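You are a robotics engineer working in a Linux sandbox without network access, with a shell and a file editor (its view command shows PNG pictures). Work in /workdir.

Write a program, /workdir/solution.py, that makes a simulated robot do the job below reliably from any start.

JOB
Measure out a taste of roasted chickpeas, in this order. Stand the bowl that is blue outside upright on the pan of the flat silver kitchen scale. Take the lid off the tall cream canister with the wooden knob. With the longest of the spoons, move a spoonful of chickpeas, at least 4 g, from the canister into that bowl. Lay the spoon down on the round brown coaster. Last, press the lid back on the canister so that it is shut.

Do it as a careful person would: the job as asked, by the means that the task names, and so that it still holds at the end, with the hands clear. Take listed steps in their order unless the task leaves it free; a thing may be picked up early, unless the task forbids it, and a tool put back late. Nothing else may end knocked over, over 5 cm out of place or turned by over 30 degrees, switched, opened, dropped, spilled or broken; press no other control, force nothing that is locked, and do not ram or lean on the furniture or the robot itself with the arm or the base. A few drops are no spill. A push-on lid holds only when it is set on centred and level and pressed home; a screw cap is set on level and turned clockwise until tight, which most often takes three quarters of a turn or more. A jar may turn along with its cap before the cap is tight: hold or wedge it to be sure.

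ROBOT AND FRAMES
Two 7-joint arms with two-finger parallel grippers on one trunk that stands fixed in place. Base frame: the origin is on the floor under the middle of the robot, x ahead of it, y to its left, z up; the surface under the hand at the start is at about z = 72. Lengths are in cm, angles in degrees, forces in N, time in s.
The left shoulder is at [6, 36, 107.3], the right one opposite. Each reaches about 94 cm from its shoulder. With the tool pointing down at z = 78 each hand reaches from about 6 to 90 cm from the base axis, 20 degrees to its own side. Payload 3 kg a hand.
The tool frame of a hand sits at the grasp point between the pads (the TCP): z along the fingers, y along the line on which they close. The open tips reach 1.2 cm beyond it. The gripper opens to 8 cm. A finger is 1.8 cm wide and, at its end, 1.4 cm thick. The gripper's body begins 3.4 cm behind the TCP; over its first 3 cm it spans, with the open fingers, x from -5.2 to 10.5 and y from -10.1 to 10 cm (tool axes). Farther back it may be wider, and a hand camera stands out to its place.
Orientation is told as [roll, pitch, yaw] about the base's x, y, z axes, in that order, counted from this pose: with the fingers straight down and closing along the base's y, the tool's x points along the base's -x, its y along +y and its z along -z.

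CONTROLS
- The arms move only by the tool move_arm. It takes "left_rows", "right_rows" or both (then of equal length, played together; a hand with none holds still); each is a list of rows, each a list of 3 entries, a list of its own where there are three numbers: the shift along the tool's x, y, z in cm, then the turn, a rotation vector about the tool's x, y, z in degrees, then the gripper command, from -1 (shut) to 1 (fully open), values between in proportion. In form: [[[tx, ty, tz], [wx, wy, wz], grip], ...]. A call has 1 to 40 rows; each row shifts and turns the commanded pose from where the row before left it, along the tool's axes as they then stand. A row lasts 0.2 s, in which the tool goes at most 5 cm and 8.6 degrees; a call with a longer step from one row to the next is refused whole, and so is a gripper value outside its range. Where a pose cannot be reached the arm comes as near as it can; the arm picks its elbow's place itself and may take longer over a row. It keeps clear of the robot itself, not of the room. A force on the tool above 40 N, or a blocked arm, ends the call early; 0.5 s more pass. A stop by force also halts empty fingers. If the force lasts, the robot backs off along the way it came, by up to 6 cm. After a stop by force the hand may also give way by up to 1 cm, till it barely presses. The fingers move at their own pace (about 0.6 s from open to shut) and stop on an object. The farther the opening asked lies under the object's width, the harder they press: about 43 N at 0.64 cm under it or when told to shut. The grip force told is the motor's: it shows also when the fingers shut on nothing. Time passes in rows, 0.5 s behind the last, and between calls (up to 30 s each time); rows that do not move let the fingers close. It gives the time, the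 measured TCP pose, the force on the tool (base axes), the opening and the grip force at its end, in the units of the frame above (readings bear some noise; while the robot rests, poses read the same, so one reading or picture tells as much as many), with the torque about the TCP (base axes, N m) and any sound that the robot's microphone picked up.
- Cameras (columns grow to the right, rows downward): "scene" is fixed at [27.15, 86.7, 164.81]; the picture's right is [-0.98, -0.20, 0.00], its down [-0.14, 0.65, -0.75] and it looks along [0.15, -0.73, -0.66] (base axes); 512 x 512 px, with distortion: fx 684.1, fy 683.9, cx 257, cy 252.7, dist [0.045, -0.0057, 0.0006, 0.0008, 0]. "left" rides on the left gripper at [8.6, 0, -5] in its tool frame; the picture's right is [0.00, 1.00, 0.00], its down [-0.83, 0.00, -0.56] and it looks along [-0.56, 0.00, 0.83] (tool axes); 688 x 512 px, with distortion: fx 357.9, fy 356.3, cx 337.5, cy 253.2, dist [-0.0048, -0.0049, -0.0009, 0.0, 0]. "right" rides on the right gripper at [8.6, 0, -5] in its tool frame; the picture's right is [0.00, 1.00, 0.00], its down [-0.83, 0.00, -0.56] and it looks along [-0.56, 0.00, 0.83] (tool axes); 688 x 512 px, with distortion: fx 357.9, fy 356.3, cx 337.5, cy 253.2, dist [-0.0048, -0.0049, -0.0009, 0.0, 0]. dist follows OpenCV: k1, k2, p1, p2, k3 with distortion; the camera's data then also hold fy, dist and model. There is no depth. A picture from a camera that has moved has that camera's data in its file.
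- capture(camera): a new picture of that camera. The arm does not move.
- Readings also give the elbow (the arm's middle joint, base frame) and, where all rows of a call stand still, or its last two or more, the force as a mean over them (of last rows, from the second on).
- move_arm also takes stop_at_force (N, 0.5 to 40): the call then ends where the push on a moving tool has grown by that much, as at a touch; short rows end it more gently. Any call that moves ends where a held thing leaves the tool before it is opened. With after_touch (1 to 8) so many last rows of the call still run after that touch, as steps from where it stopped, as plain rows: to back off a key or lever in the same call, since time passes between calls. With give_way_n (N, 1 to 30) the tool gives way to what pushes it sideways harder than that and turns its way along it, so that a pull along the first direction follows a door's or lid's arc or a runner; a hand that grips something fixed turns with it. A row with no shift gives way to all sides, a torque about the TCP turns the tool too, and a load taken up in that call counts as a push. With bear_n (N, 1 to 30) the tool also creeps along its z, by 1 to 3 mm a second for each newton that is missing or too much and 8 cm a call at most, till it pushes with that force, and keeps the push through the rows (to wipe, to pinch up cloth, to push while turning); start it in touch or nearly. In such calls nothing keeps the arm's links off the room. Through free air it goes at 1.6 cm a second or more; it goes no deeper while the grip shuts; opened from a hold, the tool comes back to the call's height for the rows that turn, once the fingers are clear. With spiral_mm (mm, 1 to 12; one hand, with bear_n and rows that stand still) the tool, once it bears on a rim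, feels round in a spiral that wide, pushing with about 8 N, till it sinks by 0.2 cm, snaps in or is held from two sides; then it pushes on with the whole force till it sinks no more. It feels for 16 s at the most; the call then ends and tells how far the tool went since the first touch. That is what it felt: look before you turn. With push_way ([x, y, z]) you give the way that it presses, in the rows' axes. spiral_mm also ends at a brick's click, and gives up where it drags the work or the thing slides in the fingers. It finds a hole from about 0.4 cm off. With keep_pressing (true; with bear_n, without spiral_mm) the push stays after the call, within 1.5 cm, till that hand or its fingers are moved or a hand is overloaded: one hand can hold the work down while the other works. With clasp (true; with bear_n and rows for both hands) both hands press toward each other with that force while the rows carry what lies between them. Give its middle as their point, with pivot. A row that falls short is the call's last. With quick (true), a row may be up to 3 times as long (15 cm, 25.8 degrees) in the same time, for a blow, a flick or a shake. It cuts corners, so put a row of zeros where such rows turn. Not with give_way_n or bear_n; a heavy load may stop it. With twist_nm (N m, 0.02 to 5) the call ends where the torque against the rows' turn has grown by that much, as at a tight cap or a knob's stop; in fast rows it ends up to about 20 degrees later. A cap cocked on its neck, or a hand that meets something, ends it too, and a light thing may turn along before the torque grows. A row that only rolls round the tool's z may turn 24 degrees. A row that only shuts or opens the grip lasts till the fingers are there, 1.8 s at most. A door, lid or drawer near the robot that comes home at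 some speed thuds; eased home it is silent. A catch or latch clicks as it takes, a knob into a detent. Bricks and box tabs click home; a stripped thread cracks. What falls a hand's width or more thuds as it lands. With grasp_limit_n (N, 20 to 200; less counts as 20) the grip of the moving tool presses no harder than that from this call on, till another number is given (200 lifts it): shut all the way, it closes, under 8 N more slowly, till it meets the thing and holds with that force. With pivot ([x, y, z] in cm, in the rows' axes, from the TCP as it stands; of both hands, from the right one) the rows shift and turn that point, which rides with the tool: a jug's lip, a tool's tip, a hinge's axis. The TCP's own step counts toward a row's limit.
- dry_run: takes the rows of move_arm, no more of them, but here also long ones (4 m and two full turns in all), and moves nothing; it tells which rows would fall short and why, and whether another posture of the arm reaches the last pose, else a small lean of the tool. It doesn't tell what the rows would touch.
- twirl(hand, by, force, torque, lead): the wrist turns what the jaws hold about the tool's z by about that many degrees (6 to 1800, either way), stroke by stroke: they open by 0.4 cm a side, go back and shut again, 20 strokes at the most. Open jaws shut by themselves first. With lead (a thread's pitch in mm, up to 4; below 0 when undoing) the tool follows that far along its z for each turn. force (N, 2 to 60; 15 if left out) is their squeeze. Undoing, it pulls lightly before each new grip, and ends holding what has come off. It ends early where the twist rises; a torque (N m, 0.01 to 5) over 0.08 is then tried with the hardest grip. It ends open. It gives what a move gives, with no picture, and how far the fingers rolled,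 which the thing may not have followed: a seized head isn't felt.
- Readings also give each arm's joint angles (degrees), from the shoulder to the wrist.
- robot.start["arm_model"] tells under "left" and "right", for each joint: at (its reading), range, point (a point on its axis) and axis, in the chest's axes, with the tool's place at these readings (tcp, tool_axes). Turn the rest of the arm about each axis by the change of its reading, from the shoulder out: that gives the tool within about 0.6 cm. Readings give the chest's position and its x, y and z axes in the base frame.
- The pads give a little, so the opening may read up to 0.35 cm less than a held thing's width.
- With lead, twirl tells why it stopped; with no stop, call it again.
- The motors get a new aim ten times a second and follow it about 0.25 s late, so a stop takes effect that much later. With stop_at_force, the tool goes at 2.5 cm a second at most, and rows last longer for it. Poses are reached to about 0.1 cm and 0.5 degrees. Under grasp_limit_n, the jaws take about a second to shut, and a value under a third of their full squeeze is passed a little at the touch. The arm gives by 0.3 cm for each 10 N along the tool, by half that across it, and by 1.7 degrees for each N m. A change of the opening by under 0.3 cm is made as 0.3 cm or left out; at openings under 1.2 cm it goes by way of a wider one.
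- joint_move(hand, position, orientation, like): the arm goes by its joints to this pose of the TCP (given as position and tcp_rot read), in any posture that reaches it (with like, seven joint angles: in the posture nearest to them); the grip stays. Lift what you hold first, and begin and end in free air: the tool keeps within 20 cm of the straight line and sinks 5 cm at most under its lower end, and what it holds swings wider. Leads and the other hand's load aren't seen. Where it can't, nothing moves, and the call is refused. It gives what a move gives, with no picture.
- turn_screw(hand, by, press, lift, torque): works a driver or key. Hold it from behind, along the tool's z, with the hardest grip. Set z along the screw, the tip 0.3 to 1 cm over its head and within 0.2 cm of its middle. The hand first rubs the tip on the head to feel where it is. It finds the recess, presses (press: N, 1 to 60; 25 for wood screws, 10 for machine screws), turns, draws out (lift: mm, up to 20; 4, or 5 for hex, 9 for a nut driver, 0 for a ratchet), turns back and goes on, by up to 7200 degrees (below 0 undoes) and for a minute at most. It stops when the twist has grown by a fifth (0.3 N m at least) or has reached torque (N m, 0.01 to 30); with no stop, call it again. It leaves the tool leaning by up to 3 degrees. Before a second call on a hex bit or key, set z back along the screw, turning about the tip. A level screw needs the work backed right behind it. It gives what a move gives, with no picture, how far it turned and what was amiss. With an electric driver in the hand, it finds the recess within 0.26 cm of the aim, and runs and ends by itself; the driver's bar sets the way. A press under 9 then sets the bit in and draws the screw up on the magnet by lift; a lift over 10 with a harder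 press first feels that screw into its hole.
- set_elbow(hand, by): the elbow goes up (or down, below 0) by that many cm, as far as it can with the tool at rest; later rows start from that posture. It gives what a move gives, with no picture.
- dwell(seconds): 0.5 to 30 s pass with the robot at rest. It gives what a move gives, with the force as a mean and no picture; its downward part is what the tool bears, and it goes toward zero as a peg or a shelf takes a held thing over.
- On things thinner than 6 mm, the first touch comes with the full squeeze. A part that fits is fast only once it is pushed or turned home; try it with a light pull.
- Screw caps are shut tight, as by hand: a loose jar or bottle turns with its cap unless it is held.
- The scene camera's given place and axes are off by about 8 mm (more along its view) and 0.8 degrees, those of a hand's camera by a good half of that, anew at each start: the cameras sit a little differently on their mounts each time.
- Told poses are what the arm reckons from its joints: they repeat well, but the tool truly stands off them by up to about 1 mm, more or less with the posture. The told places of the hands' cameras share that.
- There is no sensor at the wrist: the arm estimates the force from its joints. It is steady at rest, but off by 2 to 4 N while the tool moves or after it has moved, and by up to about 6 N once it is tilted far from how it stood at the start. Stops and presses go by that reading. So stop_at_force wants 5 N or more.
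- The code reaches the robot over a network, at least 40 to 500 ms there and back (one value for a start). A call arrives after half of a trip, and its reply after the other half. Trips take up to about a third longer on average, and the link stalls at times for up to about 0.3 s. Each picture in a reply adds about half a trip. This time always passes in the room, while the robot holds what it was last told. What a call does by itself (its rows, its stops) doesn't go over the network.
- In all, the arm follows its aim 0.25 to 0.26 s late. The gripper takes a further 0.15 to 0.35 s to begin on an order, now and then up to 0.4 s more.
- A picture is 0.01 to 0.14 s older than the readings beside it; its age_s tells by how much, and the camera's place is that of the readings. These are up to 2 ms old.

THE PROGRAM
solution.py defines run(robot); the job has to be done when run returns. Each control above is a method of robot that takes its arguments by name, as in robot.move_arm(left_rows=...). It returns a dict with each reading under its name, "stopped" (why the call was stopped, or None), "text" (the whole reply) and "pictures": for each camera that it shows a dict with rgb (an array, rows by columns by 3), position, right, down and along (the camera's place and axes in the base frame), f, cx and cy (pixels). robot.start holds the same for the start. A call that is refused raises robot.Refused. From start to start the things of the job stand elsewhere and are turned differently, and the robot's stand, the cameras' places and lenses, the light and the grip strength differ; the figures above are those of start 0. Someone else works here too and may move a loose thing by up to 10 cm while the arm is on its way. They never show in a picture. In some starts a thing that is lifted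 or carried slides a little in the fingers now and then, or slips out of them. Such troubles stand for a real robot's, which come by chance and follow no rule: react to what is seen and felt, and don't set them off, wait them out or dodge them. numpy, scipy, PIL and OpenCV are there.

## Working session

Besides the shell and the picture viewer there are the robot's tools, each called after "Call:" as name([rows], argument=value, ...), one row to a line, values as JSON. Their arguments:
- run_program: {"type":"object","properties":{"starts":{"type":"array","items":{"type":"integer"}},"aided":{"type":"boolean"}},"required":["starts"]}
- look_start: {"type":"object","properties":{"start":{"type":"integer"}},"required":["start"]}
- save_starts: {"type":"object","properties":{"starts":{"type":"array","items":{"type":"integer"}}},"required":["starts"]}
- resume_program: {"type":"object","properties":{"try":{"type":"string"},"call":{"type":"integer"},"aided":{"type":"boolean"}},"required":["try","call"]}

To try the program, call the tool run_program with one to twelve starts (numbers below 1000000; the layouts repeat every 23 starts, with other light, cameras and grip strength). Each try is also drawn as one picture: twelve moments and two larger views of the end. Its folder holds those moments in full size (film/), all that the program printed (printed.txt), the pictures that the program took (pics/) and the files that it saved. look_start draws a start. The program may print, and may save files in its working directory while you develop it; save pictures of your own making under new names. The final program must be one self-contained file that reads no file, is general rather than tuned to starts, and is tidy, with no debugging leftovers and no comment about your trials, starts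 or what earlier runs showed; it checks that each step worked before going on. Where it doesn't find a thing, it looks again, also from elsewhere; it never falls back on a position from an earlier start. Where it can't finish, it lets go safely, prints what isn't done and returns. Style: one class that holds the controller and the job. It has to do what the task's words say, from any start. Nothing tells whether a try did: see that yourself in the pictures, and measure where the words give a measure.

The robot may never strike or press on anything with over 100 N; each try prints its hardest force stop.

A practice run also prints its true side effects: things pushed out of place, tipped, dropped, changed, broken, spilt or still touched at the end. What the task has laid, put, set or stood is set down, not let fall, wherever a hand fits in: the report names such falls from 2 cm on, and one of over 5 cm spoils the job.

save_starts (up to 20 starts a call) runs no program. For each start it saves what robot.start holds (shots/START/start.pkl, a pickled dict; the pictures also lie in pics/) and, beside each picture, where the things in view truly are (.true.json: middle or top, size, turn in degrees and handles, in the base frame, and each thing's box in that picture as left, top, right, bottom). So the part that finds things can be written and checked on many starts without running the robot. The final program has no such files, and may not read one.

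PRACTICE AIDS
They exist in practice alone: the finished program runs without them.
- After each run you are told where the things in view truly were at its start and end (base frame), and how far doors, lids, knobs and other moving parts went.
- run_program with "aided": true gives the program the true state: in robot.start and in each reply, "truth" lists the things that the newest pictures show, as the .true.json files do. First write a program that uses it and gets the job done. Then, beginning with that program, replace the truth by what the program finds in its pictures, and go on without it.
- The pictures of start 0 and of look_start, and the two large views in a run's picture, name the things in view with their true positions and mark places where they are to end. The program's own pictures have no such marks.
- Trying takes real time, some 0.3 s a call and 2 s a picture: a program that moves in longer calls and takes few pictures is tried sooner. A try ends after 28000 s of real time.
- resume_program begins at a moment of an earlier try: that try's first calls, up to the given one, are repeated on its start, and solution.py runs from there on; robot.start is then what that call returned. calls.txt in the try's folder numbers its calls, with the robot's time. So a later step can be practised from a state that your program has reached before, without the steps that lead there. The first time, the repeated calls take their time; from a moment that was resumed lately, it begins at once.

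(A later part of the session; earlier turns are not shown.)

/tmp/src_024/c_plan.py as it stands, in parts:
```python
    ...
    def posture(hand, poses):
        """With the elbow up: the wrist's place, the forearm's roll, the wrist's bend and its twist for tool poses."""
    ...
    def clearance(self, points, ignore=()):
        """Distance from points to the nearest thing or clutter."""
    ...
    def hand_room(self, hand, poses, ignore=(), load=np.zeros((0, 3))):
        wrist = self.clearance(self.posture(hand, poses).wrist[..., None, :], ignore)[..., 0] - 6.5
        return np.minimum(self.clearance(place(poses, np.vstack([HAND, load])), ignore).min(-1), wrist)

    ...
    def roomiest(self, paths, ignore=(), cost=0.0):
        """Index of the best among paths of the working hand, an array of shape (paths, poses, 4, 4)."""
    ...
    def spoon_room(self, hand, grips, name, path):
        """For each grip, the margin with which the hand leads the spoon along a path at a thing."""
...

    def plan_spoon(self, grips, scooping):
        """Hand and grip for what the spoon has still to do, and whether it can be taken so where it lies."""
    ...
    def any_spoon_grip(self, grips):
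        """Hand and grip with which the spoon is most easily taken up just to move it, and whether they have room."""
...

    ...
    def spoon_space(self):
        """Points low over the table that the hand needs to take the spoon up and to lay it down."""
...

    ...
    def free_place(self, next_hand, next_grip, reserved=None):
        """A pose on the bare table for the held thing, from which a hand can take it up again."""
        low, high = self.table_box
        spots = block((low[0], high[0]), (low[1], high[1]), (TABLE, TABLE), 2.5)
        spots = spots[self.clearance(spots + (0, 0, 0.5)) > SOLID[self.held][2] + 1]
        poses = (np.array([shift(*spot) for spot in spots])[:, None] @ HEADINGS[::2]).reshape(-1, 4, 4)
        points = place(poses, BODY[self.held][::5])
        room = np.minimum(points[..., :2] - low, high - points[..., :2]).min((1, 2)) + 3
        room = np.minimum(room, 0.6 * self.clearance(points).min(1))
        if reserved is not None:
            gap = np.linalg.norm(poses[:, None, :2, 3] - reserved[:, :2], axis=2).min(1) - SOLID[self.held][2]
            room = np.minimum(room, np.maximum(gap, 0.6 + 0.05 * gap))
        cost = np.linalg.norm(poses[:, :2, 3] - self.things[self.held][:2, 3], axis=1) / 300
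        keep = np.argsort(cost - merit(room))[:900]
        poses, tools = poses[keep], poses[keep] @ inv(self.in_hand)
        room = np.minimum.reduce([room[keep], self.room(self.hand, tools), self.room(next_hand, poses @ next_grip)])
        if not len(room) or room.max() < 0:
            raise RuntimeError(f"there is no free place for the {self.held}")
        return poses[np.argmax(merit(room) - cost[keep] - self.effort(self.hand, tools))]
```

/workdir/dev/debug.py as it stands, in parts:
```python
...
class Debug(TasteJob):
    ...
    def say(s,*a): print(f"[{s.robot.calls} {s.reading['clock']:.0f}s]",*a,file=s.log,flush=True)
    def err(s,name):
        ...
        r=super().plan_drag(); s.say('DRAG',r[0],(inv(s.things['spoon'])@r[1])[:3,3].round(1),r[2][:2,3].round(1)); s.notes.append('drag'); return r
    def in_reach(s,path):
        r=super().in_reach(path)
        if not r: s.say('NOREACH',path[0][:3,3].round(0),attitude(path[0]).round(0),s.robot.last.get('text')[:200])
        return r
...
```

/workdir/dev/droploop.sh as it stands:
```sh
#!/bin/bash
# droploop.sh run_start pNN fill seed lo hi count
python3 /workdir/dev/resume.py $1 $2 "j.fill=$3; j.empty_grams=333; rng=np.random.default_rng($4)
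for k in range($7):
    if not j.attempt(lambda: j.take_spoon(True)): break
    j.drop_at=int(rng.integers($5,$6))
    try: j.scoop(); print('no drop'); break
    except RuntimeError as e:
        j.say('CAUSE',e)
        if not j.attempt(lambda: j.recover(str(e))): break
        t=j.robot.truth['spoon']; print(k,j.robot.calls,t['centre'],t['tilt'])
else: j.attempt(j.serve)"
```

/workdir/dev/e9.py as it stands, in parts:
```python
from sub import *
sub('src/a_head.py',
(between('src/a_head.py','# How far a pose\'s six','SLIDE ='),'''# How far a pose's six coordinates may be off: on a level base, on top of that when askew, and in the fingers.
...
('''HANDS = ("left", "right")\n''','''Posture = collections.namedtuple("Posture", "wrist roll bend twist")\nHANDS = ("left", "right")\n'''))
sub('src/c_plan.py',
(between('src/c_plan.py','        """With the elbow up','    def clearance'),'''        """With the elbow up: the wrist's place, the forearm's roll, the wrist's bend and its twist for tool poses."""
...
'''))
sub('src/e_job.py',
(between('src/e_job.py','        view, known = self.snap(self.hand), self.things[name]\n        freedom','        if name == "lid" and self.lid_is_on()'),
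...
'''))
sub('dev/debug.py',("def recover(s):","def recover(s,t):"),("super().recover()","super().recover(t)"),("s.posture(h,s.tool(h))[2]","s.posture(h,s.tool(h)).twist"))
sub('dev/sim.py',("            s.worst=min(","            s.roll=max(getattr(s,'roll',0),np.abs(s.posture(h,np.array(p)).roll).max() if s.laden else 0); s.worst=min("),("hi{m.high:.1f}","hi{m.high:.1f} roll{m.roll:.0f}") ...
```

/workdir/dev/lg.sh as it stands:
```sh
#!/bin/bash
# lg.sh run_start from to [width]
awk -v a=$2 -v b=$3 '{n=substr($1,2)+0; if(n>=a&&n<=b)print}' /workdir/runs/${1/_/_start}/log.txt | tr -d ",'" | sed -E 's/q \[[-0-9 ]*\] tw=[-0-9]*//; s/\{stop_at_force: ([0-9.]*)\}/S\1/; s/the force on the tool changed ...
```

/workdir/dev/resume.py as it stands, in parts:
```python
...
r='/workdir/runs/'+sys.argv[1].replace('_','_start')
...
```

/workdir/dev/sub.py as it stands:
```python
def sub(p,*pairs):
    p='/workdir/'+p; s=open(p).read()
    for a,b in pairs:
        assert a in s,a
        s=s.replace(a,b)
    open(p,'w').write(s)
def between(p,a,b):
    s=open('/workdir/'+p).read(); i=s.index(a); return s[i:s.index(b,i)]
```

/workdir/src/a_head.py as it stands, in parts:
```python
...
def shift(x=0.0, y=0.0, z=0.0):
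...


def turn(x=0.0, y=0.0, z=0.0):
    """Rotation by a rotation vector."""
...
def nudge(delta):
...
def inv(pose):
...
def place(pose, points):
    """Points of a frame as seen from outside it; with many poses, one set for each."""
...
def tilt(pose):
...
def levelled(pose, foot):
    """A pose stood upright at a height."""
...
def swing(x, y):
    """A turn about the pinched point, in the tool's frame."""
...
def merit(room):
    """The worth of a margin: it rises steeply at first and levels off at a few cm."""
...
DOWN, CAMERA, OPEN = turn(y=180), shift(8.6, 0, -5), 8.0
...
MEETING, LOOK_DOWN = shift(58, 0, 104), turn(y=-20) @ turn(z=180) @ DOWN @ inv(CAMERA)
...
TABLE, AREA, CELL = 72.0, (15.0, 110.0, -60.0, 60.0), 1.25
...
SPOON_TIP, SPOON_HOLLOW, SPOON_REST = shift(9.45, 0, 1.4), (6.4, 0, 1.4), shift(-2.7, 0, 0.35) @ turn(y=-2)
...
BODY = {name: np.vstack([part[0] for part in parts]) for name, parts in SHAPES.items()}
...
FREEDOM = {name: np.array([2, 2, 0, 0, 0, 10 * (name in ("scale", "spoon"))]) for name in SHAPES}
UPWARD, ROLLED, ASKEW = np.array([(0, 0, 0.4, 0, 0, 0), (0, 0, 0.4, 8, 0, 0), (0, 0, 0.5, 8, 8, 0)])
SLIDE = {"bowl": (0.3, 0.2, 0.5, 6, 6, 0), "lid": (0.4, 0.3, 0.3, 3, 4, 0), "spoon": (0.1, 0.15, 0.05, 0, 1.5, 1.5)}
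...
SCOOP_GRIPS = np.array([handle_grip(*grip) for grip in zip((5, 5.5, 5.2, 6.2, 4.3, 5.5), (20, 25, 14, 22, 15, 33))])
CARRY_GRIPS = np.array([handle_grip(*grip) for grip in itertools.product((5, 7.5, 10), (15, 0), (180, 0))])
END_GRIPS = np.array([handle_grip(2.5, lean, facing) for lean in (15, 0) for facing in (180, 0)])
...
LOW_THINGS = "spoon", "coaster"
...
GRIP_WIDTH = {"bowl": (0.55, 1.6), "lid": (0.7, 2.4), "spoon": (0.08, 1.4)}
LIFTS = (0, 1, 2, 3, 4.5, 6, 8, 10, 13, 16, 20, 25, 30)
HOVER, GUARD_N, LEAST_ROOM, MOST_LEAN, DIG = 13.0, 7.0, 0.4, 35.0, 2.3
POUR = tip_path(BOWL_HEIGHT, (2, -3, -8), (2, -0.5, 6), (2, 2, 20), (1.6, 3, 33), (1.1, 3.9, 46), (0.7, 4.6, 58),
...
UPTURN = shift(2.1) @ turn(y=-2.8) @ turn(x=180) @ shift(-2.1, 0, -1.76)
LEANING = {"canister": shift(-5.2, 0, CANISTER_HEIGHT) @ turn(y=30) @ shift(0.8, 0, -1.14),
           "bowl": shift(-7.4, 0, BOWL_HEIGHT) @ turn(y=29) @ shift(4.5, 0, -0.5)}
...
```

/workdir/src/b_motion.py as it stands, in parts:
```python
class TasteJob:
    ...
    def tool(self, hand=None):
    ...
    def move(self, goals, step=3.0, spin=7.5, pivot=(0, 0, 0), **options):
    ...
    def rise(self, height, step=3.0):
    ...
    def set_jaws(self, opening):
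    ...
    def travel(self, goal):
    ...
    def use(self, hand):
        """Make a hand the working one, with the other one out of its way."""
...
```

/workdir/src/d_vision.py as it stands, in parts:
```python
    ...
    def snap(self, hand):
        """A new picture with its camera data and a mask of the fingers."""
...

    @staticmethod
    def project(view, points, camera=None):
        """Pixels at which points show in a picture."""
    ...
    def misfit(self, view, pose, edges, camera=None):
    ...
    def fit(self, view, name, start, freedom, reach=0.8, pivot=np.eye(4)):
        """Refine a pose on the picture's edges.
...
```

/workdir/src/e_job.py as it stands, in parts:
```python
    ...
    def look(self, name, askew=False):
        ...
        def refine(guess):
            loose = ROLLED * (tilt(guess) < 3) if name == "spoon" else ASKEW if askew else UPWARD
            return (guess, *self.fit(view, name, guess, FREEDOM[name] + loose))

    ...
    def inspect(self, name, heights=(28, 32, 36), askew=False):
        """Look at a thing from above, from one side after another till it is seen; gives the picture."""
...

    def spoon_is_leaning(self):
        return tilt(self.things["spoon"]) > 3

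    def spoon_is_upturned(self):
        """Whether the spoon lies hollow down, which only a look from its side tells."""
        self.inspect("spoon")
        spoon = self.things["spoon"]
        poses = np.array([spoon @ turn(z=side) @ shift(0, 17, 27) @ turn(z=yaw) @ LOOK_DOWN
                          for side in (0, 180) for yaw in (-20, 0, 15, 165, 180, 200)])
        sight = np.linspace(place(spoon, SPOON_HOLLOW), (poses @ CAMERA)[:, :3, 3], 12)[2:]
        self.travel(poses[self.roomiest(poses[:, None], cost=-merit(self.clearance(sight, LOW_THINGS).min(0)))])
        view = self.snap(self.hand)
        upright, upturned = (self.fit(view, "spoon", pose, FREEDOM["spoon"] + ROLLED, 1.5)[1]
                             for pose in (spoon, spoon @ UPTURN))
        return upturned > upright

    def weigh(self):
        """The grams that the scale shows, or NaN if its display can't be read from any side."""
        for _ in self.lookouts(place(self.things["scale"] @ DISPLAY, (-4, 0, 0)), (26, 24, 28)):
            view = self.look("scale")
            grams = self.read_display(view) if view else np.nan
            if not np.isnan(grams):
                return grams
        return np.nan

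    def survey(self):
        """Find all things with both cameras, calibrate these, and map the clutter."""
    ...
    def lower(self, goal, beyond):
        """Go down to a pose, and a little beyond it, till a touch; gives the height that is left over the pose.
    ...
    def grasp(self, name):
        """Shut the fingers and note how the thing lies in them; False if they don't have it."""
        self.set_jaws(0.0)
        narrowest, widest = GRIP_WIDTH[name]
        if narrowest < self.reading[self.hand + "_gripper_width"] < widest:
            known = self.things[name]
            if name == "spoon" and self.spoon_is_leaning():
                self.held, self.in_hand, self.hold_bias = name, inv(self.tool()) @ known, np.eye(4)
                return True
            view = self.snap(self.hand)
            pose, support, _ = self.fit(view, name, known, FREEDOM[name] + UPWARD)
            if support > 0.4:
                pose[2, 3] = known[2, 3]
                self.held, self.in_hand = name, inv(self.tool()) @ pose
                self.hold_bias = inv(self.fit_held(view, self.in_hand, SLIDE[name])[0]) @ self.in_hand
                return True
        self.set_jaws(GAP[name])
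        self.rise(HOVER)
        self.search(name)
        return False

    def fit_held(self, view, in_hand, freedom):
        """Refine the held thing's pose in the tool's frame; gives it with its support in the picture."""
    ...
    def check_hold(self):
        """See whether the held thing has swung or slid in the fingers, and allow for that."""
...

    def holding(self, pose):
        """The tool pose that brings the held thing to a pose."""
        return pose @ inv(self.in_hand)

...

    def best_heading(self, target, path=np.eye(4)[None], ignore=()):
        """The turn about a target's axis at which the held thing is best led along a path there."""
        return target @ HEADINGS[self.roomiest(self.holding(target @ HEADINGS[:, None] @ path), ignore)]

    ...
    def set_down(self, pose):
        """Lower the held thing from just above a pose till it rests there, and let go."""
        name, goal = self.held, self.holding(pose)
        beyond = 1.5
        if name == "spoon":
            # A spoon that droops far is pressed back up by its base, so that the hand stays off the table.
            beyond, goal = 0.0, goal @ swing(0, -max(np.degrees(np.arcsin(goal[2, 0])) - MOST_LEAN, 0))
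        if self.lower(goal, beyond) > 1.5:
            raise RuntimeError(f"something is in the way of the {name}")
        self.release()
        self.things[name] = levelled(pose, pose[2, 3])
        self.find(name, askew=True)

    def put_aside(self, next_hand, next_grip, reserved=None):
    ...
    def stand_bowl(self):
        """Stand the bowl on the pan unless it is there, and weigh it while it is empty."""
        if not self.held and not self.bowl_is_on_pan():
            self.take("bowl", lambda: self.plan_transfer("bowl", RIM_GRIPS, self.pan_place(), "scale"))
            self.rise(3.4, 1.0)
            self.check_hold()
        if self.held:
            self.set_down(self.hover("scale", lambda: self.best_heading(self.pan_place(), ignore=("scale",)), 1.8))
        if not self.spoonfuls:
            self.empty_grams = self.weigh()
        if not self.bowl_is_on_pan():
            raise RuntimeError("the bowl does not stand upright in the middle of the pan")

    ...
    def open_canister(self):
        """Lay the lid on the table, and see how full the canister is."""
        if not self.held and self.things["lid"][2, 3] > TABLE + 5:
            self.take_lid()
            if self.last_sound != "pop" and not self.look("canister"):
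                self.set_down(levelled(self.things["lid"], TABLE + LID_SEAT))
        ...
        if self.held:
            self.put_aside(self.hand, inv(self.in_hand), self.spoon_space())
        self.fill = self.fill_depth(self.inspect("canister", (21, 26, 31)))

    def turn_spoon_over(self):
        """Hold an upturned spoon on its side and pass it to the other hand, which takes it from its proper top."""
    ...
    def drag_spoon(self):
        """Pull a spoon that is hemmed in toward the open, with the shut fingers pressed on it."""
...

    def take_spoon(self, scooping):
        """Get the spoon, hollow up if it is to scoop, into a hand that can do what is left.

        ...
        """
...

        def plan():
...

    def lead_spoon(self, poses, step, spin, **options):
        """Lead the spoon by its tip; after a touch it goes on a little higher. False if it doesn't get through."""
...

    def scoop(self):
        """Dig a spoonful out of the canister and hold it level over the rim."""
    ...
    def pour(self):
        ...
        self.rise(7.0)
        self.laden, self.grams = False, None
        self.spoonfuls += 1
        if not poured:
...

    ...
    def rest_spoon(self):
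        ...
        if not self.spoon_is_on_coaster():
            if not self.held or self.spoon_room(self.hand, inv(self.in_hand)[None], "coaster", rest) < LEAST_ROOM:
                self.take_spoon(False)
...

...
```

```bash
cd /workdir/dev; cat > e3.py <<'EOF'
from sub import *
sub('src/a_head.py',
('UPWARD, ROLLED, ASKEW = np.array([(0, 0, 0.4, 0, 0, 0), (0, 0, 0.4, 8, 0, 0), (0, 0, 0.5, 8, 8, 0)])',
 'UPWARD, ASKEW = np.array([(0, 0, 0.4, 0, 0, 0), (0, 0, 0.5, 8, 8, 0)])\nROLLED, PITCHED = np.array([(0, 0, 0.4, 8, 0, 0), (0, 0, 0, 0, 8, 0)])'),
('turn(y=30) @ shift(0.8, 0, -1.14)','turn(y=35) @ shift(0.9, 0, -1.14)'),
('HOVER, GUARD_N, LEAST_ROOM, MOST_LEAN, DIG = 13.0, 7.0, 0.4, 35.0, 2.3','HOVER, GUARD_N, LEAST_ROOM, DIG, LEAN_LIMITS = 13.0, 7.0, 0.4, 2.3, (-17.0, 35.0)'))
sub('src/d_vision.py',
('    @staticmethod\n    def floor_grid','''    def triangulate(self, views, name, pose):
        """Refine all six coordinates of a pose on pictures from different places."""
        freedom = FREEDOM[name] + ASKEW

        def errors(x):
            return np.concatenate([self.misfit(view, pose @ nudge(freedom * x), edges) for view, edges in seen] + [x])

        for reach in (1.2, 0.8, 0.5):
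            finds = [(view, *self.fit(view, name, pose, freedom, reach)) for view in views]
            seen = [(view, edges) for view, _, support, edges in finds if support > 0.5]
            pose = pose @ nudge(freedom * optimize.least_squares(errors, np.zeros(6), loss="soft_l1").x)
        return pose

    @staticmethod
    def floor_grid'''))
sub('src/c_plan.py',
('''        wrist = self.clearance(self.posture(hand, poses).wrist[..., None, :], ignore)[..., 0] - 6.5
''','''        wrist = self.posture(hand, poses).wrist
        wrist = np.minimum(self.clearance(wrist[..., None, :], ignore)[..., 0], wrist[..., 2] - TABLE) - 6.5
'''),
('poses, tools = poses[keep], poses[keep] @ inv(self.in_hand)','poses, tools = poses[keep], self.holding(poses[keep])'))
sub('src/e_job.py',
('''            loose = ROLLED * (tilt(guess) < 3) if name == "spoon" else ASKEW if askew else UPWARD
''','''            loose = (ROLLED if tilt(guess) < 3 else PITCHED) if name == "spoon" else ASKEW if askew else UPWARD
'''),
(between('src/e_job.py','    def spoon_is_leaning','    def weigh'),
'''    def spoon_is_leaning(self):
        return tilt(self.things["spoon"]) > 10

    def side_views(self):
        """Pictures of the spoon from its two sides, as far as the hand gets there."""
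        spoon = levelled(self.things["spoon"], self.things["spoon"][2, 3])
        sides, yaws = np.array(list(itertools.product((0, 180), (-20, 0, 15, 165, 180, 200)))).T
        poses = np.array([spoon @ turn(z=side) @ shift(0, 17, 27) @ turn(z=yaw) @ LOOK_DOWN
                          for side, yaw in zip(sides, yaws)])
        sight = np.linspace(place(spoon, SPOON_HOLLOW), (poses @ CAMERA)[:, :3, 3], 12)[2:]
        cost = -merit(np.maximum(self.clearance(sight, LOW_THINGS).min(0), 0))
        for _ in range(2):
            best = self.roomiest(poses[:, None], cost=cost)
            cost += 3 * (sides == sides[best])
            self.travel(poses[best])
            yield self.snap(self.hand)

    def spoon_is_upturned(self):
        """Whether the spoon lies hollow down, which only a look from its side tells."""
        self.inspect("spoon")
        view, spoon = next(self.side_views()), self.things["spoon"]
        upright, upturned = (self.fit(view, "spoon", pose, FREEDOM["spoon"] + ROLLED, 1.5)[1]
                             for pose in (spoon, spoon @ UPTURN))
        return upturned > upright

'''),
('''            if name == "spoon" and self.spoon_is_leaning():
                self.held, self.in_hand, self.hold_bias = name, inv(self.tool()) @ known, np.eye(4)
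                return True
''',''),
(between('src/e_job.py','    def holding(self, pose):','    def best_heading'),
'''    def laying_grip(self):
        """The tool's pose in the held thing's frame as that is laid down.

        A spoon that droops far is pressed back up by its base, so that the hand stays off the table.
        """
        grip = inv(self.in_hand)
        lean = np.degrees(np.arctan2(grip[2, 0], -grip[2, 2])) * (self.held == "spoon")
        return grip @ swing(0, np.clip(lean, *LEAN_LIMITS) - lean)

    def holding(self, poses):
        """The tool poses that bring the held thing to poses."""
        return poses @ np.where(poses[..., 2:3, 3:] < TABLE + 6, self.laying_grip(), inv(self.in_hand))

    def carry(self, pose):
        goal, body = self.holding(pose), BODY[self.held]
        sag = place(pose, body)[:, 2].min() - place(goal @ self.in_hand, body)[:, 2].min()
        self.travel(shift(z=max(sag, 0)) @ goal)

'''),
(between('src/e_job.py','        name, goal = self.held, self.holding(pose)','            raise RuntimeError(f"something is in the way'),
'''        name = self.held
        if self.lower(self.holding(pose), 0.0 if name == "spoon" else 1.5) > 1.5:
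'''),
(between('src/e_job.py','    def take_spoon(self, scooping):','    def lead_spoon'),
'''    def take_leaning_spoon(self, grips, scooping):
        """Grip a spoon that leans in a vessel, let what lies in it fall back, and lift it out."""
        views = [self.inspect("spoon"), *self.side_views()]
        spoon = self.things["spoon"] = self.triangulate(views, "spoon", self.things["spoon"])
        spoon = self.things["spoon"] = spoon @ turn(x=-np.degrees(np.arctan2(spoon[2, 1], spoon[2, 2])))
        hand, grip, self.good_grip = self.plan_spoon(grips, scooping)
        if not self.good_grip:
            hand, grip, _ = self.any_spoon_grip(END_GRIPS)
        self.use(hand)
        self.opening[hand] = OPEN / 2
        self.travel(shift(z=6) @ spoon @ grip)
        self.move([spoon @ shift(z=-0.4) @ grip], 0.4, stop_at_force=GUARD_N)
        self.set_jaws(0.0)
        if not 0.4 < self.reading[hand + "_gripper_width"] < GRIP_WIDTH["spoon"][1]:
            raise RuntimeError("the spoon could not be grasped")
        self.held, self.in_hand, self.hold_bias = "spoon", inv(self.tool()) @ spoon, np.eye(4)
        self.rise(3.0, 0.5)
        steep = self.things["spoon"] @ SPOON_TIP @ turn(y=70 - tilt(spoon)) @ inv(SPOON_TIP)
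        self.lead_spoon(steep[None], 0.6, 4.0, stop_at_force=10)
        self.rise(7.0, 1.0)
        pose, support = self.fit_held(self.snap(hand), self.in_hand, np.array([0.5, 0.3, 0.3, 0, 4, 3]))
        self.in_hand = pose if support > 0.6 else self.in_hand

    def take_lying_spoon(self, grips, scooping):
        """Lift the spoon in one of these grips if it can be, else in any, and turn it hollow up if it is to scoop."""
        upturned = scooping and self.spoon_fell and self.spoon_is_upturned()

        def plan():
            for _ in range(4):
                hand, grip, free = self.plan_spoon(grips, scooping)
                self.good_grip = free and not upturned
                if not self.good_grip:
                    hand, grip, free = self.any_spoon_grip(CARRY_GRIPS)
                if free:
                    return hand, grip
                self.drag_spoon()
            raise RuntimeError("there is no room to grip the spoon")

        self.take("spoon", plan)
        self.rise(3.0, 1.0)
        if upturned:
            self.turn_spoon_over()

    def take_spoon(self, scooping):
        """Get the spoon into a hand that can do what is left; if need be, it is first laid down elsewhere."""
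        grips = SCOOP_GRIPS if scooping else np.vstack([SCOOP_GRIPS, CARRY_GRIPS[::2]])
        for _ in range(5):
            if self.held:
                self.put_aside(*self.plan_spoon(grips, scooping)[:2])
            take = self.take_leaning_spoon if self.spoon_is_leaning() else self.take_lying_spoon
            take(grips, scooping)
            self.check_hold()
            if self.good_grip:
                return
        raise RuntimeError("the spoon can't be taken as it is needed")

'''),
('''        self.laden, self.grams = False, None
''','''        self.laden, self.good_grip, self.grams = False, False, None
'''),
('self.spoon_room(self.hand, inv(self.in_hand)[None], "coaster", rest)','self.spoon_room(self.hand, self.laying_grip()[None], "coaster", rest)'),
('''        if self.held:
            self.put_aside(self.hand, inv(self.in_hand))
''','''        if self.held:
            self.put_aside(self.hand, self.laying_grip())
'''),
('self.put_aside(self.hand, inv(self.in_hand), self.spoon_space())','self.put_aside(self.hand, self.laying_grip(), self.spoon_space())'))
sub('dev/debug.py',('    def in_reach(s,path):','''    def triangulate(s,views,name,pose):
        s.fits=[]; r=super().triangulate(views,name,pose); s.things[name]=r; s.say('TRI',f'p{s.n:02d}',s.fits[-3:],s.err(name),'roll',round(np.degrees(np.arctan2(r[2,1],r[2,2])))); s.notes.append('leaning'); return r
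    def in_reach(s,path):'''))
EOF
python3 e3.py; rm e3.py; cd ..; grep -n "MOST_LEAN\|tilt(known) > 3\|tilt(guess)" src/*.py | cut -c1-170; python3 dev/resume.py 025_113 29 "j.fill=4.9; j.empty_grams=333; j.spoon_fell=True; j.search('spoon'); j.attempt(j.serve)"
```

```text
src/e_job.py:38:        askew = askew or tilt(known) > 3
src/e_job.py:41:            loose = (ROLLED if tilt(guess) < 3 else PITCHED) if name == "spoon" else ASKEW if askew else UPWARD
src/e_job.py:51:            self.spoon_rolled = tilt(guess) < 3 and abs(pose[2, 1]) > np.sin(np.radians(9))
src/e_job.py:52:            pose = levelled(pose, guess[2, 3]) if tilt(guess) < 3 else pose
1504 solution.py
```

Call:
resume_program(try="025_start113", call=95, aided=true)

```text
start 113: the program ran to its end; ended at 284 s after 63 calls; force stops 0; side effects: dessert spoon is still touched; picture: runs/026_start113/film.png
truly, at the start (base frame, cm): rinsing bowl middle [36.9, 11.5, 75.4], turned -2.0 degrees; kitchen scale pan top [45.8, -26.0, 73.8], turned -90.0 degrees; chickpea canister middle [70.2, -7.1, 78.7], turned 125.0 degrees; spoon middle [39.7, -6.6, 72.9], turned -39.0 degrees; coaster middle [57.1, 10.5, 72.3], turned -167.0 degrees; lid middle [70.2, -7.1, 86.3], turned 125.0 degrees; mug middle [66.4, 33.2, 84.4], turned -114.0 degrees; kitchen scale middle [44.0, -26.0, 72.9], turned -90.0 degrees; saucer middle [62.5, -35.5, 72.9], turned -90.0 degrees; kitchen scale tare button middle [35.4, -31.5, 73.9], slid to -0.0 (shut 0.0, open 0.2); mug middle [73.3, 32.5, 84.4], turned -128.0 degrees; teaspoon middle [73.0, -36.0, 72.7], turned 93.0 degrees; paper napkin middle [67.5, 44.9, 81.2], its own corners [[60.7, 51.6, 83.7], [60.4, 38.0, 83.4], [75.4, 38.1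, 80.8], [75.4, 51.7, 80.8]], 100% lying open; paper napkin middle [67.5, 44.9, 81.0], its own corners [[60.7, 51.7, 83.5], [60.4, 38.1, 83.2], [75.4, 38.2, 80.7], [75.4, 51.8, 80.7]], 98% lying open; paper napkin middle [67.5, 44.9, 80.9], its own corners [[60.6, 51.6, 83.3], [60.4, 38.1, 83.1], [75.4, 38.1, 80.6], [75.4, 51.7, 80.6]], 100% lying open; teaspoon middle [77.0, -36.0, 72.7], turned 86.0 degrees
truly, at the end (base frame, cm): rinsing bowl middle [45.7, -26.3, 77.2], turned 56.0 degrees; kitchen scale pan top [45.8, -26.0, 73.8], turned -90.0 degrees; chickpea canister middle [70.1, -7.0, 78.7], turned 125.0 degrees; spoon middle [27.6, -31.0, 89.7], turned 164.0 degrees; coaster middle [57.1, 10.5, 72.3], turned -167.0 degrees; kitchen scale tare button middle [35.4, -31.5, 73.9], slid to -0.0 (shut 0.0, open 0.2); kitchen scale middle [44.0, -26.0, 72.9], turned -90.0 degrees; saucer middle [62.5, -35.5, 72.9], turned -90.0 degrees; lid middle [53.8, -3.2, 74.2], turned 125.0 degrees; saucer middle [62.5, -52.0, 72.9], turned -90.0 degrees; teaspoon middle [73.0, -36.0, 72.7], turned 93.0 degrees
truly, parts that move: kitchen scale tare button slides from 0 (shut) to 2 (open) mm: -0 at the start, -0 to -0 on the way, -0 at the end
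Trouble: the right hand stopped short: out of reach.
Trouble: it found no way there; nothing moved.
Trouble: the right hand stopped short: out of reach.
Trouble: it found no way there; nothing moved.
['spoon moved 3@1', 'leaning', nan, 338.0]
```

```bash
cd /workdir; sed -E 's/, /,/g; s/F \[[^]]*\] //' runs/026_start113/log.txt | cut -c1-190
```

```text
[1 172s] look p01 spoon True ['0.00/14','0.67/22','0.73/116','0.77/124'] moved=3.20 err=[-0.08,-0.07,-0.28] tilt=37/39 yaw=2
[1 172s] STEP serve
[3 180s]  mv r 6  [68.12,-1.06,106.11] d=0.11/0.5 w 2.6 q [24,28,13,83,-28,68,-90] tw=93  
[4 180s] look p02 spoon True ['0.77/115'] moved=0.27 err=[-0.43,-0.1,-0.09] tilt=39/40 yaw=1
[6 183s]  mv r 7  [60.15,12.69,103.61] d=0.17/0.5 w 2.6 q [32,32,18,81,-32,66,-94] tw=99  
[9 187s]  mv r 12  [56.46,-21.6,103.77] d=0.07/0.4 w 2.6 q [9,-8,9,138,-19,36,-127] tw=125  
[10 187s] TRI p04 ['0.78/115','0.77/106','0.63/96'] err=[-0.22,-0.14,0.04] tilt=40/40 yaw=3 roll -8
[11 190s]  mv r 7  [61.88,-6.78,94.44] d=0.11/0.3 w 4.0 q [13,32,14,91,3,74,-148] tw=152  
[12 194s]  mv r 16 {'stop_at_force': 7.0} [61.67,-6.8,88.26] d=0.07/0.2 w 4.0 q [13,36,14,94,2,67,-148] tw=153  
[13 196s]  mv r 3  [61.67,-6.79,88.27] d=0.01/0.4 w 1.01 q [13,36,14,94,2,67,-148] tw=153  
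[14 198s]  mv r 7  [61.65,-6.82,91.34] d=0.08/0.1 w 1.01 q [13,34,15,93,2,70,-147] tw=152  
[15 202s]  mv r 8 {'stop_at_force': 10} [65.87,-7.43,94.98] d=1.91/7.5 w 1.01 q [14,70,17,27,7,121,-145] tw=149  
[16 203s]  mv r 2 {'stop_at_force': 10} [65.89,-7.42,94.97] d=2.10/7.6 w 1.01 q [14,70,17,27,7,121,-145] tw=149  
[17 204s]  mv r 2 {'stop_at_force': 10} [65.89,-7.42,94.97] d=2.35/7.6 w 1.01 q [14,70,17,27,7,121,-145] tw=149  
[18 205s]  mv r 8  [65.7,-7.47,96.7] d=5.27/0.1 w 1.01 q [13,68,20,29,4,122,-144] tw=148  
[18 205s] ERROR the right hand stopped short: out of reach ['serve:1327','take_spoon:1269','take_leaning_spoon:1238','rise:342','go:339']
[18 205s] RECOVER 
[19 206s]  mv r 4  [65.5,-7.58,97.95] d=4.06/0.1 w 1.01 q [14,70,21,23,4,125,-143] tw=148  
[19 206s] RECOVER 
[20 209s]  mv r 3  [65.32,-7.62,99.96] d=0.18/0.3 w 1.01 q [14,66,18,26,7,125,-143] tw=147  
[21 209s] NOREACH [62.  1. 87.] [ -0.  28. 135.] right hand would fall short: row 1 (row 1: the arm is stretched; short by 0.4 cm and 0.0 degrees; another posture of the arm reaches the last
[22 209s] NOREACH [64.  3. 87.] [ -0.  28. 120.] right hand would fall short: row 1 (row 1: the arm is stretched; short by 0.4 cm and 0.0 degrees; another posture of the arm reaches the last
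[23 209s] NOREACH [60. -1. 87.] [ -0.  28. 150.] right hand would fall short: row 1 (row 1: the arm is stretched; short by 0.4 cm and 0.0 degrees; another posture of the arm reaches the last
[24 209s] NOREACH [59. -4. 87.] [ -0.  28. 165.] right hand would fall short: row 1 (row 1: the arm is stretched; short by 0.4 cm and 0.0 degrees; another posture of the arm reaches the last
[25 209s] NOREACH [67.  4. 87.] [ -0.  28. 105.] right hand would fall short: row 1 (row 1: the arm is stretched; short by 0.4 cm and 0.0 degrees; another posture of the arm reaches the last
[26 209s] NOREACH [59. -7. 87.] [ -0.  28. 180.] right hand would fall short: row 1 (row 1: the arm is stretched; short by 0.4 cm and 0.0 degrees; another posture of the arm reaches the last
[27 209s] NOREACH [ 59. -10.  87.] [  -0.   28. -165.] right hand would fall short: row 1 (row 1: the arm is stretched; short by 0.4 cm and 0.0 degrees; another posture of the arm reaches th
[28 209s] NOREACH [ 60. -13.  87.] [  -0.   28. -150.] right hand would fall short: row 1 (row 1: the arm is stretched; short by 0.4 cm and 0.0 degrees; another posture of the arm reaches th
[29 215s]  mv r 16  [65.34,-7.13,99.46] d=14.58/74.7 w 1.01 q [17,77,21,6,3,130,-140] tw=148  
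[29 215s] ERROR the right hand stopped short: out of reach ['serve:1329','scoop:1288','hover:1120','carry:1110','travel:392','go:339']
[29 215s] RECOVER 
[30 216s]  mv r 2  [65.31,-7.11,102.04] d=0.05/0.0 w 1.01 q [16,72,21,11,3,130,-140] tw=147  
[30 216s] RECOVER 
[31 218s]  mv r 3  [65.27,-7.13,103.96] d=0.09/0.0 w 1.01 q [15,68,22,16,4,129,-139] tw=146  
[33 224s]  mv r 15  [61.84,0.85,87.84] d=0.08/0.1 w 1.01 q [99,80,-79,99,59,60,-124] tw=70  
[34 224s] hold p05 spoon ['0.47/82','0.91/177'] [0.16 0.39 0.13] [ -0.1 -11.5  -0.8] err=[-0.27,-0.05,-0.94] tilt=3/9 yaw=2
[35 224s] look p06 canister True ['0.63/89','0.60/85'] moved=0.05 err=[-0.34,0.01,0.05] tilt=0/0
[37 228s]  mv r 4  [64.3,3.17,87.86] d=0.07/0.3 w 1.01 q [90,84,-78,80,42,70,-97] tw=56  
[38 228s] hold p07 spoon ['0.83/166','0.91/174'] [ 0.23 -0.1   0.  ] [-0.   3.3  1.1] err=[-0.16,-0.26,-0.46] tilt=11/19 yaw=1
[39 228s] look p08 canister True ['0.96/177'] moved=0.19 err=[-0.38,0.19,0.05] tilt=0/0
[40 230s]  mv r 1  [64.07,3.43,87.75] d=0.07/0.2 w 1.01 q [90,82,-77,81,44,70,-99] tw=59  
[41 233s]  mv r 11  [65.79,0.57,98.72] d=0.06/0.2 w 1.01 q [67,51,-63,82,68,87,-122] tw=106  
[42 237s]  mv r 14 {'stop_at_force': 7.0} [65.86,0.46,92.47] d=0.06/0.3 w 1.01 q [66,55,-59,84,72,84,-126] tw=110  
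[43 240s]  mv r 15 {'stop_at_force': 10} [66.71,-1.22,88.27] d=0.07/0.2 w 1.01 q [69,60,-61,85,69,77,-126] tw=106  
[44 248s]  mv r 32 {'stop_at_force': 10} [64.11,3.37,87.2] d=0.04/0.2 w 1.01 q [90,83,-77,81,44,69,-99] tw=58  
[45 248s] hold p09 spoon ['0.98/181','0.99/180'] [-0.  0. -0.] [-0.  0.  0.] err=[-0.17,-0.27,-0.43] tilt=8/15 yaw=1
[46 250s]  mv r 1  [64.1,3.41,87.21] d=0.01/0.3 w 1.01 q [90,83,-77,81,44,69,-99] tw=58  
[48 258s]  mv r 37  [42.83,-14.52,84.26] d=0.07/0.4 w 1.01 q [127,78,-77,137,54,62,-99] tw=31  
[49 258s] hold p10 spoon ['0.86/169','0.99/182'] [0.19 0.03 0.07] [ 0.  -2.1  0.2] err=[-0.15,-0.4,-0.51] tilt=6/15 yaw=1
[50 258s] look p11 bowl True ['0.95/161'] moved=0.23 err=[-0.23,0.12,0.0] tilt=0/0
[51 260s]  mv r 1  [42.59,-14.21,84.21] d=0.05/0.3 w 1.01 q [128,80,-77,136,52,63,-97] tw=30  
[52 269s]  mv r 34 {'stop_at_force': 7.0} [44.84,-22.62,90.91] d=0.08/0.4 w 1.01 q [84,29,-84,143,74,86,-155] tw=146  
[53 271s]  mv r 4  [44.81,-22.72,90.82] d=0.06/0.4 w 1.01 q [84,30,-84,144,75,86,-155] tw=146  
[54 272s]  mv r 3  [44.8,-22.71,90.81] d=0.02/0.0 w 1.01 q [84,30,-84,144,75,86,-155] tw=146  
[55 273s]  mv r 3  [44.82,-22.72,97.87] d=0.06/0.1 w 1.01 q [100,30,-104,143,70,92,-148] tw=137  
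[57 277s]  mv r 14  [37.55,-23.43,92.06] d=0.14/0.3 w 1.01 q [134,78,-96,155,60,75,-107] tw=43  
[58 277s] look p12 scale True ['1.00/73'] moved=0.30 err=[-0.24,0.09,0.0] tilt=0/0
[58 277s] display p12 nan
[60 283s]  mv r 21  [32.19,-32.23,90.16] d=0.01/0.3 w 1.01 q [112,81,-100,160,66,101,-34] tw=-13  
[61 283s] look p13 scale True ['1.00/66'] moved=0.32 err=[0.07,0.01,0.0] tilt=0/0
[61 283s] display p13 338.0
```

```bash
cd /workdir/dev; cat > e3.py <<'EOF'
from sub import *
sub('src/e_job.py',
('''        spoon = self.things["spoon"] = spoon @ turn(x=-np.degrees(np.arctan2(spoon[2, 1], spoon[2, 2])))
''',''),
('Grip a spoon that leans in a vessel, let what lies in it fall back, and lift it out.','Lift the spoon out of the vessel in which it leans; only several pictures tell how steeply it does.'),
(between('src/e_job.py','        self.rise(3.0, 0.5)\n        steep','        self.in_hand = pose if support'),
'''        self.rise(9.0, 0.5)
        pose, support = self.fit_held(self.snap(hand), self.in_hand, np.array([0.5, 0.3, 0.3, 6, 4, 3]))
'''))
EOF
python3 e3.py; rm e3.py; cd ..; sed -i "s/print(k,j.robot.calls,t\['centre'\],t\['tilt'\])/print(k,j.robot.calls,t['centre'],t['tilt'],flush=True)/" dev/droploop.sh; dev/droploop.sh 017_73 21 4.6 5 25 115 6
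```

```text
1500 solution.py
```

Call:
resume_program(try="017_start73", call=67, aided=true)

```text
start 73: the program ran to its end; ended at 151 s after 24 calls; force stops 0; side effects: spilled 9 ml or g; dessert spoon is still touched; something was spilt; picture: runs/027_start73/film.png
truly, at the start (base frame, cm): rinsing bowl middle [51.8, 9.2, 75.4], turned -4.0 degrees; kitchen scale pan top [55.8, -26.0, 73.8], turned -90.0 degrees; chickpea canister middle [78.2, -12.6, 78.7], turned 170.0 degrees; spoon middle [50.6, -9.4, 72.9], turned 22.0 degrees; coaster middle [86.9, 9.1, 72.3], turned 16.0 degrees; mug middle [76.4, 33.2, 84.4], turned -114.0 degrees; kitchen scale middle [54.0, -26.0, 72.9], turned -90.0 degrees; kitchen scale tare button middle [45.4, -31.5, 73.9], slid to -0.0 (shut 0.0, open 0.2); lid middle [78.2, -12.6, 86.3], turned 170.0 degrees; mug middle [83.3, 32.5, 84.4], turned -128.0 degrees; saucer middle [72.5, -35.5, 72.9], turned -90.0 degrees; paper napkin middle [77.5, 44.9, 81.2], its own corners [[70.7, 51.6, 83.7], [70.4, 38.1, 83.4], [85.4, 38.1, 80.8], [85.4, 51.7, 80.8]], 100% lying open; paper napkin middle [77.5, 45.0, 81.0], its own corners [[70.7, 51.7, 83.5], [70.4, 38.1, 83.2], [85.4, 38.2, 80.7], [85.4, 51.8, 80.7]], 98% lying open; paper napkin middle [77.5, 44.9, 80.9], its own corners [[70.6, 51.6, 83.3], [70.4, 38.1, 83.1], [85.4, 38.1, 80.6], [85.4, 51.7, 80.6]], 100% lying open; paper napkin middle [77.5, 45.0, 80.8], its own corners [[70.6, 51.7, 83.2], [70.4, 38.1, 82.9], [85.4, 38.2, 80.5], [85.4, 51.8, 80.5]], 97% lying open; tea cup middle [92.2, 33.1, 83.6], turned -97.0 degrees
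truly, at the end (base frame, cm): rinsing bowl middle [55.8, -27.3, 77.2], turned -20.0 degrees; chickpea canister middle [78.0, -12.5, 78.7], turned 170.0 degrees; spoon middle [74.2, -5.9, 88.6], turned -59.0 degrees; coaster middle [86.9, 9.1, 72.3], turned 16.0 degrees; lid middle [51.7, 6.5, 74.2], turned -160.0 degrees; kitchen scale middle [54.0, -26.0, 72.9], turned -90.0 degrees; saucer middle [72.5, -35.5, 72.9], turned -90.0 degrees; teaspoon middle [83.0, -36.0, 72.7], turned 93.0 degrees; mug middle [76.4, 33.2, 84.4], turned -114.0 degrees; mug middle [83.3, 32.5, 84.4], turned -128.0 degrees; teaspoon middle [87.0, -36.0, 72.7], turned 86.0 degrees; tea cup middle [92.2, 33.1, 83.6], turned -97.0 degrees; sugar bowl lid middle [100.0, -32.5, 79.6], turned -90.0 degrees; sugar bowl middle [100.0, -32.5, 75.2], turned -90.0 degrees
truly, parts that move: kitchen scale tare button slides from 0 (shut) to 2 (open) mm: -0 at the start, -0 to -0 on the way, -0 at the end
no drop
[]
```

```bash
cd /workdir; dev/lg.sh 027_73 8 24 60 | grep " mv"; dev/droploop.sh 017_73 21 4.6 6 15 90 6
```

```text
[8 116s] mv r 3 [46.83 -10.98 73.69] d=0.00/0.0 F [0.9 0.7 -
[10 118s] mv r 4 [46.8 -11.0 76.72] d=0.05/0.1 F [-1.8 0.9 -
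[13 124s] mv r 22 [72.73 -2.78 88.27] d=0.18/0.2 F [2.3 1.1 
[16 126s] mv r 1 [72.42 -2.78 88.47] d=0.13/0.3 F [0.9 1.1 0
[17 129s] mv r 11 [74.11 -5.72 98.44] d=0.04/0.4 F [-2.5 1.6
[18 132s] mv r 13 S7.0 [74.2 -5.92 92.45] d=0.12/0.4 F [-3.0
[19 136s] mv r 15 S10 [75.06 -7.27 88.25] d=0.11/0.6 F [-2.8
[21 144s] mv r 4 [73.12 -3.83 86.87] d=0.01/0.5 F [1.9 -0.4 
[22 147s] mv r 10 S10 [72.39 -2.77 88.26] d=0.09/0.5 F [2.0 
[24 151s] mv r 11 [71.96 -2.28 87.67] d=0.13/0.4 F [3.5 -0.4
1500 solution.py
```

Call:
resume_program(try="017_start73", call=67, aided=true)

```text
start 73: the program ran to its end; ended at 193 s after 51 calls; force stops 0; side effects: spilled 10 ml or g; dessert spoon is still touched; something was spilt; picture: runs/028_start73/film.png
truly, at the start (base frame, cm): rinsing bowl middle [51.8, 9.2, 75.4], turned -4.0 degrees; kitchen scale pan top [55.8, -26.0, 73.8], turned -90.0 degrees; chickpea canister middle [78.2, -12.6, 78.7], turned 170.0 degrees; spoon middle [50.6, -9.4, 72.9], turned 22.0 degrees; coaster middle [86.9, 9.1, 72.3], turned 16.0 degrees; mug middle [76.4, 33.2, 84.4], turned -114.0 degrees; kitchen scale middle [54.0, -26.0, 72.9], turned -90.0 degrees; kitchen scale tare button middle [45.4, -31.5, 73.9], slid to -0.0 (shut 0.0, open 0.2); lid middle [78.2, -12.6, 86.3], turned 170.0 degrees; mug middle [83.3, 32.5, 84.4], turned -128.0 degrees; saucer middle [72.5, -35.5, 72.9], turned -90.0 degrees; paper napkin middle [77.5, 44.9, 81.2], its own corners [[70.7, 51.6, 83.7], [70.4, 38.1, 83.4], [85.4, 38.1, 80.8], [85.4, 51.7, 80.8]], 100% lying open; paper napkin middle [77.5, 45.0, 81.0], its own corners [[70.7, 51.7, 83.5], [70.4, 38.1, 83.2], [85.4, 38.2, 80.7], [85.4, 51.8, 80.7]], 98% lying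 open; paper napkin middle [77.5, 44.9, 80.9], its own corners [[70.6, 51.6, 83.3], [70.4, 38.1, 83.1], [85.4, 38.1, 80.6], [85.4, 51.7, 80.6]], 100% lying open; paper napkin middle [77.5, 45.0, 80.8], its own corners [[70.6, 51.7, 83.2], [70.4, 38.1, 82.9], [85.4, 38.2, 80.5], [85.4, 51.8, 80.5]], 97% lying open; tea cup middle [92.2, 33.1, 83.6], turned -97.0 degrees
truly, at the end (base frame, cm): rinsing bowl middle [55.8, -27.3, 77.2], turned -20.0 degrees; chickpea canister middle [78.0, -12.5, 78.7], turned 170.0 degrees; spoon middle [75.0, -7.1, 88.2], turned -60.0 degrees; coaster middle [86.9, 9.1, 72.3], turned 16.0 degrees; lid middle [51.7, 6.5, 74.2], turned -160.0 degrees; kitchen scale middle [54.0, -26.0, 72.9], turned -90.0 degrees; saucer middle [72.5, -35.5, 72.9], turned -90.0 degrees; teaspoon middle [83.0, -36.0, 72.7], turned 93.0 degrees; mug middle [76.4, 33.2, 84.4], turned -114.0 degrees; teaspoon middle [87.0, -36.0, 72.7], turned 86.0 degrees; mug middle [83.3, 32.5, 84.4], turned -128.0 degrees; tea cup middle [92.2, 33.1, 83.6], turned -97.0 degrees; sugar bowl middle [100.0, -32.5, 75.2], turned -90.0 degrees
truly, parts that move: kitchen scale tare button slides from 0 (shut) to 2 (open) mm: -0 at the start, -0 to -0 on the way, -0 at the end
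0 23 [75.3, -8.0, 85.3] 29
no drop
['leaning']
```

```bash
cd /workdir; dev/lg.sh 028_73 22 51 130 | grep -v " mv"; sed -i "s/try: j.scoop(); print('no drop'); break/try: j.scoop(); j.drop_at=0; j.stay(2)/" dev/droploop.sh; dev/droploop.sh 017_73 21 4.6 6 15 90 6
```

```text
[23 140s] look p07 spoon True [0.00/19 0.53/84 0.58/88 1.00/161] moved=1.00 err=[0.11 -0.39 -0.6] tilt=46/29 yaw=0
[23 140s] STEP <lambda>
[26 146s] look p08 spoon True [0.83/104] moved=0.09 err=[0.03 -0.41 -0.57] tilt=42/29 yaw=-3
[32 150s] TRI p10 [0.92/133 0.83/114 0.84/114] err=[-0.14 0.13 0.04] tilt=30/29 yaw=1 roll -5
[38 164s] hold p12 spoon [0.89/167 0.93/172] [ 0. 0. -0.] [-0. -0. -0.] err=[-0.25 0.12 -0.14] tilt=30/30 yaw=1
[41 167s] hold p13 spoon [0.88/166 0.94/176] [ 0. 0. -0.] [-0. -0. -0.] err=[-0.13 0.05 -0.24] tilt=8/8 yaw=-0
[42 167s] look p14 canister True [0.77/159] moved=0.06 err=[-0.29 0.3 0.05] tilt=0/0
[47 182s] DROP [ 2.2 -3.7 9.3]
[50 190s] hold p15 spoon [0.72/136 0.91/168] [0.16 0.01 0.14] [ -0.1 -12.4 -0.8] err=[-0.66 0.84 -0.25] tilt=5/1 yaw=0
1500 solution.py
```

Call:
resume_program(try="017_start73", call=67, aided=true)

```text
start 73: the program ran to its end; ended at 482 s after 199 calls; force stops 0; side effects: chickpea canister was pushed out of place; picture: runs/029_start73/film.png
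truly, at the start (base frame, cm): rinsing bowl middle [51.8, 9.2, 75.4], turned -4.0 degrees; kitchen scale pan top [55.8, -26.0, 73.8], turned -90.0 degrees; chickpea canister middle [78.2, -12.6, 78.7], turned 170.0 degrees; spoon middle [50.6, -9.4, 72.9], turned 22.0 degrees; coaster middle [86.9, 9.1, 72.3], turned 16.0 degrees; mug middle [76.4, 33.2, 84.4], turned -114.0 degrees; kitchen scale middle [54.0, -26.0, 72.9], turned -90.0 degrees; kitchen scale tare button middle [45.4, -31.5, 73.9], slid to -0.0 (shut 0.0, open 0.2); lid middle [78.2, -12.6, 86.3], turned 170.0 degrees; mug middle [83.3, 32.5, 84.4], turned -128.0 degrees; saucer middle [72.5, -35.5, 72.9], turned -90.0 degrees; paper napkin middle [77.5, 44.9, 81.2], its own corners [[70.7, 51.6, 83.7], [70.4, 38.1, 83.4], [85.4, 38.1, 80.8], [85.4, 51.7, 80.8]], 100% lying open; paper napkin middle [77.5, 45.0, 81.0], its own corners [[70.7, 51.7, 83.5], [70.4, 38.1, 83.2], [85.4, 38.2, 80.7], [85.4, 51.8, 80.7]], 98% lying open; paper napkin middle [77.5, 44.9, 80.9], its own corners [[70.6, 51.6, 83.3], [70.4, 38.1, 83.1], [85.4, 38.1, 80.6], [85.4, 51.7, 80.6]], 100% lying open; paper napkin middle [77.5, 45.0, 80.8], its own corners [[70.6, 51.7, 83.2], [70.4, 38.1, 82.9], [85.4, 38.2, 80.5], [85.4, 51.8, 80.5]], 97% lying open; tea cup middle [92.2, 33.1, 83.6], turned -97.0 degrees
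truly, at the end (base frame, cm): rinsing bowl middle [55.8, -27.3, 77.2], turned -20.0 degrees; chickpea canister middle [77.5, -1.5, 78.7], turned 169.0 degrees; spoon middle [74.5, 1.8, 85.0], turned -40.0 degrees; coaster middle [86.9, 9.1, 72.3], turned 16.0 degrees; lid middle [51.7, 6.5, 74.2], turned -160.0 degrees; mug middle [76.4, 33.2, 84.4], turned -114.0 degrees; mug middle [83.3, 32.5, 84.4], turned -128.0 degrees; kitchen scale middle [54.0, -26.0, 72.9], turned -90.0 degrees
truly, parts that move: kitchen scale tare button slides from 0 (shut) to 2 (open) mm: -0 at the start, -0 to -0 on the way, -0 at the end
0 23 [75.7, -8.6, 85.1] 26
1 51 [76.1, -9.3, 84.8] 31
2 69 [76.2, -9.2, 93.9] 33
Trouble: the spoon slipped out of the fingers.
3 122 [76.2, -9.3, 84.8] 29
Trouble: the spoon slipped out of the fingers.
Trouble: the spoon is not to be seen.
Trouble: the spoon is not to be seen.
Trouble: the spoon is not to be seen.
Trouble: the spoon is not to be seen.
Trouble: the spoon is not to be seen.
['spoon moved 2@23', 'leaning', 'leaning', 'upturned False', 'spoon moved 10@89', 'drag', 'spoon moved 5@98', 'spoon moved 3@122', 'leaning', 'spoon moved 8@154']
```

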